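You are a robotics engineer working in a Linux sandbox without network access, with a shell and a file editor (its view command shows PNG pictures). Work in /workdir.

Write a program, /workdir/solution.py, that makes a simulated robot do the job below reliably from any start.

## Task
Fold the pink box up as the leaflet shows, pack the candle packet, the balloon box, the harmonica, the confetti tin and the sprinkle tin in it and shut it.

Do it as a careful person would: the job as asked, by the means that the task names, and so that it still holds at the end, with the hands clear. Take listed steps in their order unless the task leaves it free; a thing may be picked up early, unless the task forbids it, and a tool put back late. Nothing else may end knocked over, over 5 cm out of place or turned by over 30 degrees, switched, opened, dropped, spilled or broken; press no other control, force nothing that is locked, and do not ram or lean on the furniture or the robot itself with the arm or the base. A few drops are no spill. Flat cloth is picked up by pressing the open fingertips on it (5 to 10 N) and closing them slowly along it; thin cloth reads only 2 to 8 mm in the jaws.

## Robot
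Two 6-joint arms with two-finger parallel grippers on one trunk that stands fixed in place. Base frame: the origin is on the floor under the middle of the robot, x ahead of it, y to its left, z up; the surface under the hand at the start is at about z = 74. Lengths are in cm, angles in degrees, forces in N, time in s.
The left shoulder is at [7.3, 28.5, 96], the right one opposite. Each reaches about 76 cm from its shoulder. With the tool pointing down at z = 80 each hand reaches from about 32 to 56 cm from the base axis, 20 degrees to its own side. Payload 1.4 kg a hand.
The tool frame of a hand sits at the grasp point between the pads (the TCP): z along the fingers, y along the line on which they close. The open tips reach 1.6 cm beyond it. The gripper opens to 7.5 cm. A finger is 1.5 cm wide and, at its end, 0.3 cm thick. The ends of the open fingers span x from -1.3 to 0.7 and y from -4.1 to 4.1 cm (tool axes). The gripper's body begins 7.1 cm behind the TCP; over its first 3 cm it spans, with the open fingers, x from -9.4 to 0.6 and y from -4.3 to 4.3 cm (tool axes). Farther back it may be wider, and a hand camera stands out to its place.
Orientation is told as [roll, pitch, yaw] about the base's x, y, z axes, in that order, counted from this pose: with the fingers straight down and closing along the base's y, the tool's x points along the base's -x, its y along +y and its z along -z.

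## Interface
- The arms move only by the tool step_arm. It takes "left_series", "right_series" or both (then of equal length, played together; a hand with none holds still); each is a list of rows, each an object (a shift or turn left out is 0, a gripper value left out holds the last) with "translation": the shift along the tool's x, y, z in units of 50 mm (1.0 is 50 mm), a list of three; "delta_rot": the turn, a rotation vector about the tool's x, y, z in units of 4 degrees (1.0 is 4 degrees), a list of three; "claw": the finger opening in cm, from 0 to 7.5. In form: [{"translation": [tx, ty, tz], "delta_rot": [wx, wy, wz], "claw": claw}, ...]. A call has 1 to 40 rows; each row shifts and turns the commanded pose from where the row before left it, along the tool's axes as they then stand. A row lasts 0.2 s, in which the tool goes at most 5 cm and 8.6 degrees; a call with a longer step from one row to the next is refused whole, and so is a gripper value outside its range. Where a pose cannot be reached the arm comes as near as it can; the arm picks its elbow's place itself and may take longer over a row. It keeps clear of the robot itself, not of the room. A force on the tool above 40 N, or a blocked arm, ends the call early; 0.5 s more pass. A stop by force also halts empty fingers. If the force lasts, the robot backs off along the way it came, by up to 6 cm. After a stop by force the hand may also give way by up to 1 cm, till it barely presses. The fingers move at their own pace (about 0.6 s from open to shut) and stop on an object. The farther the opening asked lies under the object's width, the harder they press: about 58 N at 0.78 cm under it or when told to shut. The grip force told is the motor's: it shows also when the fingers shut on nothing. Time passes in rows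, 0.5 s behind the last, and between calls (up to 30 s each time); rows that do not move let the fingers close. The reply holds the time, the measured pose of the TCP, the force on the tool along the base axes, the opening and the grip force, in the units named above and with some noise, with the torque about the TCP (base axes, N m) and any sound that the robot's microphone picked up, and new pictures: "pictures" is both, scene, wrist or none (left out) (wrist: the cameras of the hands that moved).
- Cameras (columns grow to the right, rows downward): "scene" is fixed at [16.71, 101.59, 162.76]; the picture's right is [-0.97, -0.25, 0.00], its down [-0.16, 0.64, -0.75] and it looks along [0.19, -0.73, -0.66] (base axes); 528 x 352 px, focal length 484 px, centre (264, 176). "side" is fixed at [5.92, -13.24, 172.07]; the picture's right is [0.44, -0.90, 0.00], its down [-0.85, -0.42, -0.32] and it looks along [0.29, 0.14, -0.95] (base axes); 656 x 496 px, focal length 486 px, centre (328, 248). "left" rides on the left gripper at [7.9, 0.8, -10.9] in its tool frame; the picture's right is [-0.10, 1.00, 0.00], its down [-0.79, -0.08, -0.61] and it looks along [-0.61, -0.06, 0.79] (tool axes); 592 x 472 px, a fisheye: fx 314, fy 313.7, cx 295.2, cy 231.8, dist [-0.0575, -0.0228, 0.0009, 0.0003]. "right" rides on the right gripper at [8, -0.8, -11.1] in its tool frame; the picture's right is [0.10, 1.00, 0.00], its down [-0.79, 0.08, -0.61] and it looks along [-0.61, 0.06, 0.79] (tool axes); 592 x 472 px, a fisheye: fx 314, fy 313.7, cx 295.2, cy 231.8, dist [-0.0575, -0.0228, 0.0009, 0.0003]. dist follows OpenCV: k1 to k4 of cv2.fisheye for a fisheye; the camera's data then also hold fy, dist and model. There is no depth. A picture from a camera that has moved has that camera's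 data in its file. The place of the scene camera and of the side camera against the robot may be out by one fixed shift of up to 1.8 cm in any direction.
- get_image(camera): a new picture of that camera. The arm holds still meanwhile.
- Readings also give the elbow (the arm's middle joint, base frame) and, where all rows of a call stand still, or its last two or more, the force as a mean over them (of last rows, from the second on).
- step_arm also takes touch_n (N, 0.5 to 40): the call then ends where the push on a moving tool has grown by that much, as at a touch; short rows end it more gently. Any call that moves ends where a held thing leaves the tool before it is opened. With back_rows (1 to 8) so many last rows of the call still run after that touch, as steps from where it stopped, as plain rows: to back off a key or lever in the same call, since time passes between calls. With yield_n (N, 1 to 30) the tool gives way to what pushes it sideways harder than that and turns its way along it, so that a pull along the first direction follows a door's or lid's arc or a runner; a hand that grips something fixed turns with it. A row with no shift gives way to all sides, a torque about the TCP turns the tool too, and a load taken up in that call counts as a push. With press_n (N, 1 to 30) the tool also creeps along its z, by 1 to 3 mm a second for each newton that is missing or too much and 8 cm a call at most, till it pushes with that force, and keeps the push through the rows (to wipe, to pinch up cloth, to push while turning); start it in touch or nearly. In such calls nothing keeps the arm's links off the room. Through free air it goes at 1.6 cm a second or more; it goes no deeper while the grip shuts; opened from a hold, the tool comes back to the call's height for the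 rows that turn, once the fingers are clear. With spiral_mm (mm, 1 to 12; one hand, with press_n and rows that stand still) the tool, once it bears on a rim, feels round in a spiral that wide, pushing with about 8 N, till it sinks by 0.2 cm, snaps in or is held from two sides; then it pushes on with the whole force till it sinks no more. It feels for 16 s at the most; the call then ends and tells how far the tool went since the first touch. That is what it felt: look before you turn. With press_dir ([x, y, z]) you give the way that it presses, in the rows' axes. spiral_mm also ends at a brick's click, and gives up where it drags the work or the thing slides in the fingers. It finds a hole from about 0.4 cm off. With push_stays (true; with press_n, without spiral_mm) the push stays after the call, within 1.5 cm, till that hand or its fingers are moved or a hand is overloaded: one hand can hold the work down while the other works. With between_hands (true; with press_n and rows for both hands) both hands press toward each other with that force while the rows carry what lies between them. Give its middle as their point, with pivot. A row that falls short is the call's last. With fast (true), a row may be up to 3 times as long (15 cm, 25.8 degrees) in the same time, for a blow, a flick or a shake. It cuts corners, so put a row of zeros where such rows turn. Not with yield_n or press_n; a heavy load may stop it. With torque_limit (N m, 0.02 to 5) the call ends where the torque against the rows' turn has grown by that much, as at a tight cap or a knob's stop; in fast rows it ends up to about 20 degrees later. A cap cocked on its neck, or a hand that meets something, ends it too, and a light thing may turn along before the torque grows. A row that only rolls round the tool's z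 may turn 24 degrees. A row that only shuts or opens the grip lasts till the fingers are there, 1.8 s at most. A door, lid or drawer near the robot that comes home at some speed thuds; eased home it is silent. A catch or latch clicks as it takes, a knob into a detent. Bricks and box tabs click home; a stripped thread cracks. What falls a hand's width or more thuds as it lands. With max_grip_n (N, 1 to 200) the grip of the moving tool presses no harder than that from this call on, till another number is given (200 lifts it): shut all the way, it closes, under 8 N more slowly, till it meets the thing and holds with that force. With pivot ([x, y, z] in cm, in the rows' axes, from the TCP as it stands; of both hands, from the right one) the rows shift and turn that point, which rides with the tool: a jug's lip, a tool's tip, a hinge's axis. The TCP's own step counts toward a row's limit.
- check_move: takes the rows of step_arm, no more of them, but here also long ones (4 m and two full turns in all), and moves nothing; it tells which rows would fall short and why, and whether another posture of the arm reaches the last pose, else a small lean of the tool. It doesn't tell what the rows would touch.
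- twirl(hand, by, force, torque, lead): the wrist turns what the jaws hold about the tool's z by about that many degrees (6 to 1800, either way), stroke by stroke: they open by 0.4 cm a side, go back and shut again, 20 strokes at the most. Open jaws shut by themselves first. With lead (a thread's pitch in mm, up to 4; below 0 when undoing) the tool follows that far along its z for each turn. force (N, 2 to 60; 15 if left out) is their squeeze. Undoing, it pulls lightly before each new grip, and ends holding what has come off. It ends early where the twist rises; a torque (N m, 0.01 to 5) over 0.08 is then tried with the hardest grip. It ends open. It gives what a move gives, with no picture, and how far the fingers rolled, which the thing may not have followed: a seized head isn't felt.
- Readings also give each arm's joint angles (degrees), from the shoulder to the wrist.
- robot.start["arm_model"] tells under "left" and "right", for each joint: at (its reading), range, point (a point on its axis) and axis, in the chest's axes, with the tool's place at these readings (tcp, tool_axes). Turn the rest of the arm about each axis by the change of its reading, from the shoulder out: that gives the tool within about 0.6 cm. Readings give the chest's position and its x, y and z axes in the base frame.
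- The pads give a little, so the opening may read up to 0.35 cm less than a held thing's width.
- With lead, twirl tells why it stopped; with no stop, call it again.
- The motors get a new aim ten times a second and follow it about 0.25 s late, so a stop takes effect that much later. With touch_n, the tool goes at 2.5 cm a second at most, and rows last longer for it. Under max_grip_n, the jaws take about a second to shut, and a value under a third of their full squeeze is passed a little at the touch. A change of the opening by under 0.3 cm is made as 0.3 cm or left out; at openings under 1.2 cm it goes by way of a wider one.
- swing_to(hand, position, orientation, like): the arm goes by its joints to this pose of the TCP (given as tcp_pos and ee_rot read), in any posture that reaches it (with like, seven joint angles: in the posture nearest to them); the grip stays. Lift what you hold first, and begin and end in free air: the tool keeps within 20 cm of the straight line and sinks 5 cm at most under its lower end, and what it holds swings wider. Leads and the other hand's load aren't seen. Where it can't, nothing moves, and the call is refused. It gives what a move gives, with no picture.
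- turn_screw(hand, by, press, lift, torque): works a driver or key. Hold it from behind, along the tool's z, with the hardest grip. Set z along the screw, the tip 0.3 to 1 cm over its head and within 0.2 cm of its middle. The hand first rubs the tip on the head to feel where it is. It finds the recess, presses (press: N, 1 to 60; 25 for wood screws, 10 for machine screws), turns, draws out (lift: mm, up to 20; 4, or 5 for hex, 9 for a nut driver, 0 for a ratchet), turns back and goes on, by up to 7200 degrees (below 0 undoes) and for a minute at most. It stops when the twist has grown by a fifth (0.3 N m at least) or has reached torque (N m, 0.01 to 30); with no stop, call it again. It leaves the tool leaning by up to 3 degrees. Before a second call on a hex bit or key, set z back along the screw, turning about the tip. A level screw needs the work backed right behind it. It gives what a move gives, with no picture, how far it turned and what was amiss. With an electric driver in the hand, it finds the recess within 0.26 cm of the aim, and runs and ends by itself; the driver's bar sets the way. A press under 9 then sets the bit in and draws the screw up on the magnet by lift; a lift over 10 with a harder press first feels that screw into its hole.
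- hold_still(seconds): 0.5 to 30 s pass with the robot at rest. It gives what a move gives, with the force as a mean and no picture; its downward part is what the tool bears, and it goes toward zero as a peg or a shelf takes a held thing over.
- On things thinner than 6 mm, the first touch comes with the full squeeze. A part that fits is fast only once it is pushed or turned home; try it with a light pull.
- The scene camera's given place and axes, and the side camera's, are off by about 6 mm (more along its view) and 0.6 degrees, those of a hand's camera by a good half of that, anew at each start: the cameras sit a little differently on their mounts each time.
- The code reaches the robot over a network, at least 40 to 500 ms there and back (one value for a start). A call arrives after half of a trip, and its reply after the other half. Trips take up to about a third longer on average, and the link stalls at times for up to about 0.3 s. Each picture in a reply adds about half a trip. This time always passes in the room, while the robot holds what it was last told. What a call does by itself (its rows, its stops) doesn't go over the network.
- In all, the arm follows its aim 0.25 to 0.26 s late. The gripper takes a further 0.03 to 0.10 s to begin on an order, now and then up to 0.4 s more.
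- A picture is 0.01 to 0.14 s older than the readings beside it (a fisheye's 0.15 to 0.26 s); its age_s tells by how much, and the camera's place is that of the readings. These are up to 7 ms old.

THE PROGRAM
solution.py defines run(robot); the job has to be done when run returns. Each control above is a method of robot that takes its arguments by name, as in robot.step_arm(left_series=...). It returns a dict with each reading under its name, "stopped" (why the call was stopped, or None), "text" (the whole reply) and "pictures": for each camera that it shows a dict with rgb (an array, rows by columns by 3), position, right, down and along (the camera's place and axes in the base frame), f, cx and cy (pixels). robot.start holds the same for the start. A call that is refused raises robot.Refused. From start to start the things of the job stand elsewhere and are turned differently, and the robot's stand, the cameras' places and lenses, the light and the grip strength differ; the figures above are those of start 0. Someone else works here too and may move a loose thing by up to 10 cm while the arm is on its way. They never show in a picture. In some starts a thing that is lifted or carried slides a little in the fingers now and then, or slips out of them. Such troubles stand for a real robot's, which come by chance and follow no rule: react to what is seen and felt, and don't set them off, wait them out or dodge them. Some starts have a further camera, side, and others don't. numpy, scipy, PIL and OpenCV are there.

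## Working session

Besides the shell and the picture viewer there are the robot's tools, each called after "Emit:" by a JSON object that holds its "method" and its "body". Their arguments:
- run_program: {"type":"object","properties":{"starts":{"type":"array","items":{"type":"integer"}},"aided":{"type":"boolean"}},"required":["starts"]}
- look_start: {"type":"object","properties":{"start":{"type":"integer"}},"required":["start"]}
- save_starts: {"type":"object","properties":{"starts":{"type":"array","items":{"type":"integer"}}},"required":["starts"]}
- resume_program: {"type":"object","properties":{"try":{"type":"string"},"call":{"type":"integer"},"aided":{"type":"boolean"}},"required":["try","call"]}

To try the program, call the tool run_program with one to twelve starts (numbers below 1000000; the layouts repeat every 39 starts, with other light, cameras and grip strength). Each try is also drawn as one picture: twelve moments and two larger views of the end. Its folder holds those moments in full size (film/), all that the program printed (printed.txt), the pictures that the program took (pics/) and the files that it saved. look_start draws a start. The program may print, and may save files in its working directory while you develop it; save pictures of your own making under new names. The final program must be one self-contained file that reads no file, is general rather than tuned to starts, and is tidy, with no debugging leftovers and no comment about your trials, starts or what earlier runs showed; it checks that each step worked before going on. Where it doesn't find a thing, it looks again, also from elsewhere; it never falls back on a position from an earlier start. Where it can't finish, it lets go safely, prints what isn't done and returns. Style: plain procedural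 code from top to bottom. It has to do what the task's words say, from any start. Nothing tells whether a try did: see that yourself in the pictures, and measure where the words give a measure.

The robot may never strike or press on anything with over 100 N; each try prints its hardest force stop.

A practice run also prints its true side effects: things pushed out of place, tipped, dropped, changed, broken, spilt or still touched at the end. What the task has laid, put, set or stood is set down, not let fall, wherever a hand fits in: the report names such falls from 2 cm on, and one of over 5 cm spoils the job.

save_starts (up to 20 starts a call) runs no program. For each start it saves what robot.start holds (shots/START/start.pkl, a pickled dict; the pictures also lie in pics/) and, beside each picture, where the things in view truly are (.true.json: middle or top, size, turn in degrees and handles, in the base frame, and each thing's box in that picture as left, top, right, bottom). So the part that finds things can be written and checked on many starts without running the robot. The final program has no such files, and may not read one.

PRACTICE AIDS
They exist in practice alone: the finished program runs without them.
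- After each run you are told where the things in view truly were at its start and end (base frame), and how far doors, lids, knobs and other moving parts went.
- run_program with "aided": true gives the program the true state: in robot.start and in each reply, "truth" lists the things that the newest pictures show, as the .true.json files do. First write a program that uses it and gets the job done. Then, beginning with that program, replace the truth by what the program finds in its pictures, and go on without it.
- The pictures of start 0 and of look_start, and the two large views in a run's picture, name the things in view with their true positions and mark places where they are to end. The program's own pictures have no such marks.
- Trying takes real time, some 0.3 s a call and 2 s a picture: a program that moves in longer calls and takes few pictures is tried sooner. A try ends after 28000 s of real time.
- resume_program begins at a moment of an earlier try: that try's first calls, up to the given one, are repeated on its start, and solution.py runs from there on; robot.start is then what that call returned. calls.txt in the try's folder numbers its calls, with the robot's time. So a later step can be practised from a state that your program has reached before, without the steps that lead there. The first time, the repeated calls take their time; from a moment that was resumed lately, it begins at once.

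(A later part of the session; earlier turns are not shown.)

```bash
cd /workdir; ls; wc -l src/*
```

```text
dev
pics
runs
shots
solution.py
src
start0
tmp
tools
  482 src/1_arm.py
   87 src/2_model.py
  172 src/3_see.py
  563 src/4_fold.py
   85 src/6_main.py
  133 src/9_dev.py
 1522 total
```

```bash
cd /workdir; cat src/1_arm.py src/2_model.py
```

```text
"""Folds the pink mailer box from its flat blank, packs five party things into it and shuts it.

Lengths are in cm, angles in degrees, forces in N; poses are 4 x 4 matrices.
The box's frame lies under the middle of its floor, with x along the front wall and y toward the lid.
"""
from itertools import cycle

import cv2
import numpy as np
from scipy.ndimage import map_coordinates
from scipy.optimize import least_squares
from scipy.spatial.transform import Rotation

HANDS = ('left', 'right')
SIGN = {'left': -1, 'right': 1}
TABLE = 74.0

robot = None
arm = {hand: {} for hand in HANDS}      # calibration, aim and queued rows of each arm
world = {'angles': {}, 'shots': []}     # the latest reply and all that has been seen


class Trouble(Exception):
    """A move or a look went wrong; the step may be tried again."""


class Unfinished(Exception):
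    """A step could not be done."""


# ---------------------------------------------------------------- geometry

def sin(a):
    return np.sin(np.radians(a))


def cos(a):
    return np.cos(np.radians(a))


def atan(y, x):
    return np.degrees(np.arctan2(y, x))


def rx(a):
    return np.array([[1, 0, 0], [0, cos(a), -sin(a)], [0, sin(a), cos(a)]])


def ry(a):
    return np.array([[cos(a), 0, sin(a)], [0, 1, 0], [-sin(a), 0, cos(a)]])


def rz(a):
    return np.array([[cos(a), -sin(a), 0], [sin(a), cos(a), 0], [0, 0, 1]])


def turn(vector):
    return Rotation.from_rotvec(np.radians(vector)).as_matrix()


def rotvec(R):
    return np.degrees(Rotation.from_matrix(R).as_rotvec())


def frame(R=np.eye(3), p=(0, 0, 0)):
    T = np.eye(4)
    T[:3, :3], T[:3, 3] = R, p
    return T


def inv(T):
    return frame(T[:3, :3].T, -T[:3, :3].T @ T[:3, 3])


def put(T, points):
    return np.asarray(points, float) @ T[:3, :3].T + T[:3, 3]


def shift(T, by):
    return frame(T[:3, :3], T[:3, 3] + by)


def at(R, place, point=(0, 0, 1.6)):
    """The pose with axes R that has its own point (the fingertips) at a place."""
    return frame(R, np.asarray(place, float) - R @ np.asarray(point, float))


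def gap(A, B):
    return np.linalg.norm(A[:3, 3] - B[:3, 3]), np.linalg.norm(rotvec(A[:3, :3].T @ B[:3, :3]))


def blend(A, B, s, about=(0, 0, 1.6)):
    R = A[:3, :3] @ turn(s * rotvec(A[:3, :3].T @ B[:3, :3]))
    return at(R, (1 - s) * put(A, about) + s * put(B, about), about)


def yaw_of(T):
    return atan(T[1, 0], T[0, 0])


# ---------------------------------------------------------------- the arms

DOWN = np.diag([-1., 1., -1.])
FLANGE = np.array([[0, 0, 1.], [0, 1, 0], [-1, 0, 0]])
LIMITS = np.array([[-148, 173], [-88, 118], [2, 175], [-88, 88], [2, 178], [-118, 118.]])
STIFFNESS = np.radians([80, 80, 80, 10, 10, 10.])       # N m per degree
PLAY = np.array([.25, .75, .45, .38, .4, .4])           # how far friction lets a joint trail
BACKLASH = np.array([-.15, -.05, 0, 0, -.05, -.05])
MOST_SAG = 12.5

# Forearm, wrist and hand as balls (x, y, z, radius); the last two are the fingers.
BALLS = [np.array([(x, 0, 5 + x / 24, 4.) for x in np.linspace(2, 24.5, 7)]),
         np.array([(7.4, 0, 5, 4.3), (3.5, 0, 3, 3.8), (7.4, 0, 0, 4.2)]),
         np.array([(-4.4, 0, -13, 3.5), (-4.4, 0, -10, 3.5),
                   *[(x, y, -8.5, 2.2) for x in (-7.5, -4.4, -1.3) for y in (-3, 3)],
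                   (8, 0, -11.5, 2.5), (4, 0, -12, 1.5), (-2, 0, -4.5, 2.5), (-.7, 0, -1.5, 1.3)])]
RADII = np.concatenate([b[:, 3] for b in BALLS])


def other(hand):
    return HANDS[hand == 'left']


def shoulder(hand):
    return np.array([6., -30. * SIGN[hand], 96.])


def bearing(hand, place):
    return atan(place[1] - shoulder(hand)[1], place[0] - shoulder(hand)[0])


def links(hand, q):
    """Frames of forearm, wrist and tool, and a point on and the axis of each joint."""
    g = SIGN[hand]
    A = rz(g * q[0])
    B = A @ ry(q[1])
    C = B @ ry(q[2] - 90)
    D = C @ ry(q[3])
    E = D @ rz(-g * (q[4] - 90))
    F = E @ rx(g * q[5])
    p2 = shoulder(hand) + A @ [2, 0, 0]
    p3 = p2 + B @ [0, 0, 26.4]
    p4 = p3 + C @ [24.5, 0, 6.]
    p5 = p4 + D @ [7.4, 0, 0]
    frames = [frame(C, p3), frame(D, p4), frame(F @ FLANGE, p5 + F @ [16.63, 0, -4.4])]
    axes = np.array([[0, 0, g], A[:, 1], A[:, 1], A[:, 1], -g * D[:, 2], g * E[:, 0]])
    return frames, np.array([shoulder(hand), p2, p3, p4, p5, p5]), axes


def pose_of(hand, q):
    return links(hand, q)[0][2]


def joints_of(hand, T):
    """Joint angles for a tool pose, or None where it is too far."""
    g = SIGN[hand]
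    F = T[:3, :3] @ FLANGE.T
    wrist = T[:3, 3] - F @ [16.63, 0, -4.4] - shoulder(hand)
    swing = atan(wrist[1], wrist[0])
    G = rz(-swing) @ F
    side = np.degrees(np.arcsin(np.clip(G[1, 0], -1, 1)))
    pitch = (atan(-G[2, 0], G[0, 0]) + 100) % 360 - 100
    X = (ry(pitch) @ rz(side)).T @ G
    u = np.hypot(wrist[0], wrist[1]) - 2 - 7.4 * cos(pitch)
    v = wrist[2] + 7.4 * sin(pitch)
    upper, fore = 26.4, np.hypot(24.5, 6)
    c = (u * u + v * v - upper ** 2 - fore ** 2) / (2 * upper * fore)
    if abs(c) > 1:
        return None
    elbow = np.degrees(np.arccos(c))
    q2 = atan(u, v) - atan(fore * sin(elbow), upper + fore * c)
    q3 = elbow + atan(6, 24.5)
    return np.array([g * swing, q2, q3, pitch - q2 - q3 + 90, 90 - g * side, g * atan(X[2, 1], X[1, 1])])


def margin(q):
    return -99 if q is None else float(np.min(np.minimum(q - LIMITS[:, 0], LIMITS[:, 1] - q)))


def balls(hand, q):
    return np.concatenate([put(T, b[:, :3]) for T, b in zip(links(hand, q)[0], BALLS)])


def clearance(hand, q):
    """Room between an arm and the other one."""
    A, B = balls(hand, q), balls(other(hand), joints_of(other(hand), arm[other(hand)]['aim']))
    return float((np.linalg.norm(A[:, None] - B[None], axis=2) - RADII[:, None] - RADII).min())


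def trunk_room(hand, q):
    return (balls(hand, q)[7:, 0] - RADII[7:]).min() - 17


def ease(hand, T):
    """How comfortably a hand takes a pose: below 0 it cannot, from 15 on it is at ease."""
    q = joints_of(hand, T)
    if q is None:
        return -99
    table_room = (balls(hand, q)[:-2, 2] - RADII[:-2]).min() - TABLE - .3
    return min(15, margin(q), q[2] - 25, 3 * clearance(hand, q), 6 * trunk_room(hand, q), 10 * table_room)


def choose(hand, poses, leans=(0, 15, 30, 38, -15, -30)):
    """The flip and lean of the hand at which all of poses(flip, lean) are easiest."""
    ways = [(flip, lean) for flip in (1, -1) for lean in leans]
    return max(ways, key=lambda way: min(ease(hand, T) for T in poses(*way)) - abs(way[1]) / 10)


def tool(heading, lean=0, tilt=0, spin=0):
    return rz(heading) @ ry(-lean) @ rx(tilt) @ rz(spin) @ DOWN


def read_joints(hand):
    now = world['now']
    roll, pitch, yaw = now[hand + '_ee_rot']
    q = joints_of(hand, frame(rz(yaw) @ ry(pitch) @ rx(roll) @ DOWN, now[hand + '_tcp_pos']))
    coarse = np.delete(np.array(now[hand + '_joint angles'], float), 2)
    return q if q is not None and np.abs(q - coarse).max() < .5 else coarse


def true_joints(hand):
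    return read_joints(hand) + arm[hand]['offset'] + BACKLASH * arm[hand]['way']


def where(hand):
    return pose_of(hand, true_joints(hand))


def opening(hand):
    return world['now'][hand + '_grip_width']


def friction(q):
    return np.array([.25, .42 + .45 * max(0, sin(q[1])), .45, .38, .4, .4])


def sag(hand, q, force, point):
    """The joints' deflection while a point of the tool exerts a force."""
    frames, points, axes = links(hand, q)
    return (axes * np.cross(put(frames[2], point) - points, force)).sum(1) / 100 / STIFFNESS


# ---------------------------------------------------------------- moving

def row_between(A, B):
    D = inv(A) @ B
    return {'translation': (D[:3, 3] / 5).tolist(), 'delta_rot': (rotvec(D[:3, :3]) / 4).tolist()}


def rows_between(A, B, least=1):
    distance, angle = gap(A, B)
    count = max(least, int(max(distance / 4.9, angle / 8.4)) + 1)
    way = [blend(A, B, s, (0, 0, 0)) for s in np.linspace(0, 1, count + 1)]
    return [row_between(a, b) for a, b in zip(way, way[1:])]


def row_pose(row):
    return frame(turn(4 * np.array(row['delta_rot'])), 5 * np.array(row['translation']))


def still():
    return {'translation': [0., 0., 0.], 'delta_rot': [0., 0., 0.]}


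def rest_here(hand):
    """Takes the place where the arm stands as its command."""
    arm[hand].update(command=pose_of(hand, read_joints(hand)), aim=where(hand), sag=np.zeros(6), lead=np.zeros(6), rows=[])


def sync(hand):
    """Gives the arm a command that is known exactly."""
    q = read_joints(hand)
    T = pose_of(hand, q)
    rest_here(hand)
    try:
        world['now'] = robot.swing_to(hand=hand, position=T[:3, 3].tolist(), like=np.insert(q, 2, 0).tolist(),
                                      orientation=Rotation.from_matrix(T[:3, :3] @ DOWN).as_euler('xyz', degrees=True).tolist())
    except robot.Refused:
        pass


def go(hand, T=None, push=(0, 0, 0), point=(0, 0, 1.6), claw=None, step=3., rows=1, joint=False, more=0):
    """Queues rows that take a hand to T, where a point of it exerts the force push (None: the same as before).

    The joints are soft, so the command leads each one by its friction and by its sag under that force.
    In steps under 2 cm the fingers move along with the rows, else they start at once.
    """
    a = arm[hand]
    A = a['aim']
    T = A if T is None else T
    qa, qb = joints_of(hand, A), joints_of(hand, T)
    if margin(qb) < 0 or qa is None:
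        raise Trouble(f'the {hand} hand cannot reach its aim')
    sag0, claw0, last = a['sag'], a['claw'], qa + a['sag']
    sag1 = more + (sag0 if push is None else sag(hand, qb, np.asarray(push, float), point))
    sag1 = sag1 / max(1, np.abs(sag1).max() / MOST_SAG)
    while trunk_room(hand, qb + sag1) < .1 < trunk_room(hand, qb):
        sag1 = .93 * sag1

    def between(s):
        return pose_of(hand, qa + (qb - qa) * s) if joint else blend(A, T, s)

    fine = [between(s) for s in np.linspace(0, 1, 9)]
    longest = max(max(d / step, t / 5.5) for d, t in map(gap, fine, fine[1:]))
    count = max(rows, int(np.ceil(8 * longest)), int(np.ceil(np.abs(sag1 - sag0).max() / 2.5)))
    shares = [i / count for i in range(1, count + 1)]
    if step >= 2 and count >= 3:
        shares[-1:] = [1 - .4 / count, 1 - .1 / count, 1]
    for s in shares:
        q = joints_of(hand, between(s))
        if margin(q) < 0:
            raise Trouble(f'the {hand} hand cannot pass on its way')
        q = q + sag0 + (sag1 - sag0) * s
        a['lead'] = np.clip(a['lead'] + 6 * (q - last), -PLAY, PLAY)
        command = pose_of(hand, q - a['offset'] + a['lead'] / PLAY * (friction(q) - BACKLASH))
        a['rows'] += rows_between(a['command'], command)
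        a['command'], last = command, q
        if claw is not None:
            a['rows'][-1]['claw'] = a['claw'] = float(np.clip(claw if step >= 2 else claw0 + (claw - claw0) * s, 0, 7.5))
    a.update(aim=T, sag=sag1, way=a['lead'] / PLAY)


def wait(hand, rows=1):
    arm[hand]['rows'] += [still() for _ in range(rows)]


def rejoin(hand, done, left):
    """Rows that lead back into a series which ended early."""
    command = arm[hand]['command']
    for row in left[::-1]:
        command = command @ inv(row_pose(row))
    rows = rows_between(pose_of(hand, read_joints(hand)), command, 4)
    claws = [row['claw'] for row in done if 'claw' in row]
    if claws:
        rows[-1]['claw'] = claws[-1]
    return rows + left


def send(rest=1, **options):
    """Plays the queued rows of both hands."""
    queue = {hand: arm[hand]['rows'] for hand in HANDS if arm[hand]['rows']}
    for hand in queue:
        arm[hand]['rows'] = []
    for _ in range(12):
        if not queue:
            return
        count = max(map(len, queue.values())) + rest
        queue = {hand: rows + [still()] * (count - len(rows)) for hand, rows in queue.items()}
        try:
            world['now'] = robot.step_arm(**{hand + '_series': rows[:40] for hand, rows in queue.items()}, **options)
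        except robot.Refused as why:
            raise Trouble(f'a move was refused: {why}')
        world['heard'] += str(world['now'].get('heard') or '')
        why = world['now']['stopped'] or next((str(v) for k, v in world['now'].items() if 'out of reach' in k), None)
        if not why:
            queue, rest = {hand: rows[40:] for hand, rows in queue.items() if count > 40}, 0
        elif 'left the tool' in why and not world.get('carrying'):
            done = int(why.split()[3])
            for hand in HANDS:
                if hand in queue or np.abs(arm[hand]['sag']).max() > .3:
                    queue[hand] = rejoin(hand, queue.get(hand, [])[:done], queue.get(hand, [])[done:])
                else:
                    rest_here(hand)
        else:
            raise Trouble(why)
    raise Trouble('a move kept ending early')


def settle(hand):
    """Corrects each joint by its reading till the free fingertips are where they were sent."""
    send()
    a = arm[hand]
    for _ in range(3):
        if np.linalg.norm(put(where(hand), [0, 0, 1.6]) - put(a['aim'], [0, 0, 1.6])) < .15:
            return
        q, error, command = read_joints(hand), lack(hand), joints_of(hand, a['command'])
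        if command is None:
            return
        large = np.abs(error) > [.08, .12, .12, .25, .25, .3]
        way = np.where(large, np.sign(error), a['way'])
        better = np.where((command - q) * error > 0, command + error, q + error + way * friction(q))
        T = pose_of(hand, np.where(large, better, command))
        a.update(rows=rows_between(a['command'], T), command=T, way=way, lead=way * PLAY)
        send()


def lack(hand):
    return joints_of(hand, arm[hand]['aim']) - true_joints(hand)


def above(hand, T, rise):
    """T raised, leaning outward as far as the reach needs."""
    heading, place = bearing(hand, T[:3, 3]), put(T, [0, 0, 1.6]) + [0, 0, rise]
    for lean in range(0, 60, 3):
        U = at(rz(heading) @ ry(-lean) @ rz(-heading) @ T[:3, :3], place)
        q = joints_of(hand, U)
        if margin(q) > 3 and q[2] > 35:
            return U
    return shift(T, [0, 0, rise])


def lift_off(hand, rise=8):
    """Unloads a hand and raises it."""
    go(hand, step=1, rows=2)
    go(hand, above(hand, arm[hand]['aim'], rise))


def route(hand, T, claw=None):
    """Goes to T by the joints, bending the way round the other arm if need be."""
    qa, qb = joints_of(hand, arm[hand]['aim']), joints_of(hand, T)
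    if qa is None or margin(qb) < 0:
        raise Trouble(f'the {hand} hand cannot reach its aim')
    ways = []
    for aside_by in (0, 5, 10, 15):
        for outward in (0, 7, 14):
            bulge = np.array([-aside_by, outward, -1.3 * outward, .3 * outward, 0, 0])
            way = [qa + (qb - qa) * s + bulge * min(1, 3 * s, 3 - 3 * s) for s in np.linspace(0, 1, 10)]
            room = min(min(2.5, clearance(hand, q), trunk_room(hand, q), margin(q), q[2] - 20) for q in way[1:-1])
            ways.append((room - (aside_by + outward) / 100, way[3::3] if bulge.any() else way[-1:]))
    for q in max(ways, key=lambda way: way[0])[1]:
        go(hand, pose_of(hand, q), claw=claw, joint=True)


def hover(hand, T, claw=None, height=6.):
    """Brings a hand over the pose T, passing high enough over the box."""
    A = arm[hand]['aim']
    card = card_points()
    for level in np.arange(max(TABLE + 9, T[2, 3] + height), TABLE + 26, 3.):
        start, end = above(hand, A, level - A[2, 3]) if level > A[2, 3] + .5 else A, above(hand, T, level - T[2, 3])
        qa, qb = joints_of(hand, start), joints_of(hand, end)
        if qa is None or qb is None or min(room_over(card, hand, qa + (qb - qa) * s) for s in np.linspace(.1, .9, 9)) > .5:
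            break
    if start is not A:
        go(hand, start)
    route(hand, end, claw)
    if level > T[2, 3] + height + 3:
        go(hand, above(hand, T, height))
    send()


def room_over(points, hand, q):
    """Room between a hand, its open fingers included, and some points."""
    tips = put(pose_of(hand, q), [(0, y, z) for y in (-4, 0, 4) for z in (.6, -2)])
    centres, radii = np.r_[balls(hand, q)[7:], tips], np.r_[RADII[7:], np.ones(6)]
    return float((np.linalg.norm(centres[:, None] - points[None], axis=2) - radii[:, None]).min())


def aside(hand):
    """Takes a hand out of the other one's way."""
    place = np.array([32, -38 * SIGN[hand], TABLE + 18])
    hover(hand, frame(tool(bearing(hand, place)), place), height=0)


def recover():
    """Lets go and raises both hands after a move that went wrong."""
    world['carrying'] = False
    for hand in HANDS:
        rest_here(hand)
    for hand in HANDS:
        try:
            if arm[hand]['aim'][2, 3] < TABLE + 12:
                go(hand, claw=min(7.5, opening(hand) + 1.5))
                wait(hand, 2)
                go(hand, above(hand, arm[hand]['aim'], 8), step=1.5)
                send(max_grip_n=200)
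        except Trouble:
            rest_here(hand)
        sync(hand)


def insist(what, done, action, tries=4):
    """Repeats an action till a look shows that it has worked."""
    for attempt in range(tries + 1):
        try:
            if done():
                return
            if attempt < tries:
                action()
        except Trouble as why:
            print(f'{what}: {why}')
            recover()
    raise Unfinished(what)


# ---------------------------------------------------------------- the box

THICK = .26
WALL = 3.92


def mirrored(half):
    return half + [(-x, y) for x, y in half[::-1]]


# Each panel of the flat blank: the panel it hangs on, a point and the direction of its crease, its outline.
PANELS = {
    'base': (None, (0, 0), (1, 0), mirrored([(9.65, -6.65), (9.65, 6.65)])),
    'front': ('base', (0, -6.65), (-1, 0), mirrored([(9.75, -6.65), (9.75, -10.57)])),
    'top': ('front', (0, -10.57), (-1, 0), mirrored([(9.35, -10.57), (9.35, -11.24)])),
    'inner': ('top', (0, -11.24), (-1, 0),
              mirrored([(9.3, -11.24), (9.1, -14.95), (7.1, -14.95), (6.9, -15.28), (3.8, -15.28), (3.6, -14.95)])),
    'back': ('base', (0, 6.65), (1, 0), mirrored([(9.55, 6.65), (9.55, 10.57)])),
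    'lid': ('back', (0, 10.57), (1, 0), mirrored([(9.1, 10.57), (9.1, 22.89)])),
    'flap': ('lid', (0, 22.89), (1, 0), mirrored([(8.45, 22.89), (7.35, 25.9)]))}
for sx, end in ((-1, 'L'), (1, 'R')):
    for name, parent, point, axis, outline in (
            ('side', 'base', (sx * 9.65, 0), (0, -sx), [(9.65, -6.33), (13.55, -6.33), (13.55, 6.33), (9.65, 6.33)]),
            ('front ear', 'side' + end, (sx * 11.6, -6.33), (-1, 0),
             [(9.95, -6.33), (9.95, -11.25), (12.4, -11.25), (13.35, -9.4), (13.35, -6.33)]),
            ('back ear', 'side' + end, (sx * 11.6, 6.33), (1, 0), [(9.9, 6.33), (13.3, 6.33), (13.3, 8.9), (12.3, 10.85), (9.9, 10.85)]),
            ('wing', 'lid', (sx * 9.22, 17.5), (0, -sx), [(9.1, 11.1), (10.2, 11.7), (11.3, 13.), (12.1, 14.7), (12.1, 21.05), (9.1, 22.2)])):
        PANELS[name + end] = (parent, point, axis, [(sx * x, y) for x, y in outline])


def angle(name):
    """How far a crease is folded; the hood is the wall top and the inner wall taken as one panel."""
    if name == 'hood':
        _, y, z = polar(.67, angle('top')) + polar(3.71, angle('top') + angle('inner'))
        return atan(z, y)
    return world['angles'].get(name, 0.)


def folded(angles):
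    """For each panel the pose that takes it from the flat blank to its place, in the box's frame."""
    poses = {'base': np.eye(4)}
    for name, (parent, point, axis, _) in list(PANELS.items())[1:]:
        pivot = (*point, THICK / 2)
        poses[name] = poses[parent] @ at(turn(np.array([*axis, 0]) * angles.get(name, 0.)), pivot, pivot)
    return poses


def crease(name, along=0.):
    """Frame of a crease: x along it, y out along the unfolded panel, z toward the inside."""
    parent, point, axis, _ = PANELS['top' if name == 'hood' else name]
    axes = np.c_[[*axis, 0.], [-axis[1], axis[0], 0], [0, 0, 1]]
    return world['box'] @ folded(world['angles'])[parent] @ frame(axes, [*point, THICK / 2]) @ frame(p=[along, 0, 0])


def polar(radius, degrees, off=0.):
    """A point of a crease's cross-section; off is its distance from the outer face of a panel at that angle."""
    return np.array([0, radius * cos(degrees) + off * sin(degrees), radius * sin(degrees) - off * cos(degrees)])


def outline_points(outline, spacing):
    """Points round an outline, anticlockwise, and its direction at each."""
    corners = np.array(outline)
    if cv2.contourArea(corners.astype(np.float32), oriented=True) < 0:
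        corners = corners[::-1]
    points, directions = [], []
    for a, b in zip(corners, np.roll(corners, -1, 0)):
        length = np.linalg.norm(b - a)
        count = max(1, int(length / spacing))
        points += [a + (b - a) * (i + .5) / count for i in range(count)]
        directions += [(b - a) / length] * count
    return np.array(points), np.array(directions)


def at_height(points, z):
    return np.c_[points, np.full(len(points), z)]


def card_points(box=None):
    """Points all over the box as it now stands."""
    points = []
    for name, T in folded(world['angles']).items():
        rim = outline_points(PANELS[name][3], 1.2)[0]
        shares = (1, .66, .33) if name == 'lid' else (1,)
        points += [put(T, at_height(rim.mean(0) + s * (rim - rim.mean(0)), THICK)) for s in shares]
    return put(world['box'] if box is None else box, np.concatenate(points))
```

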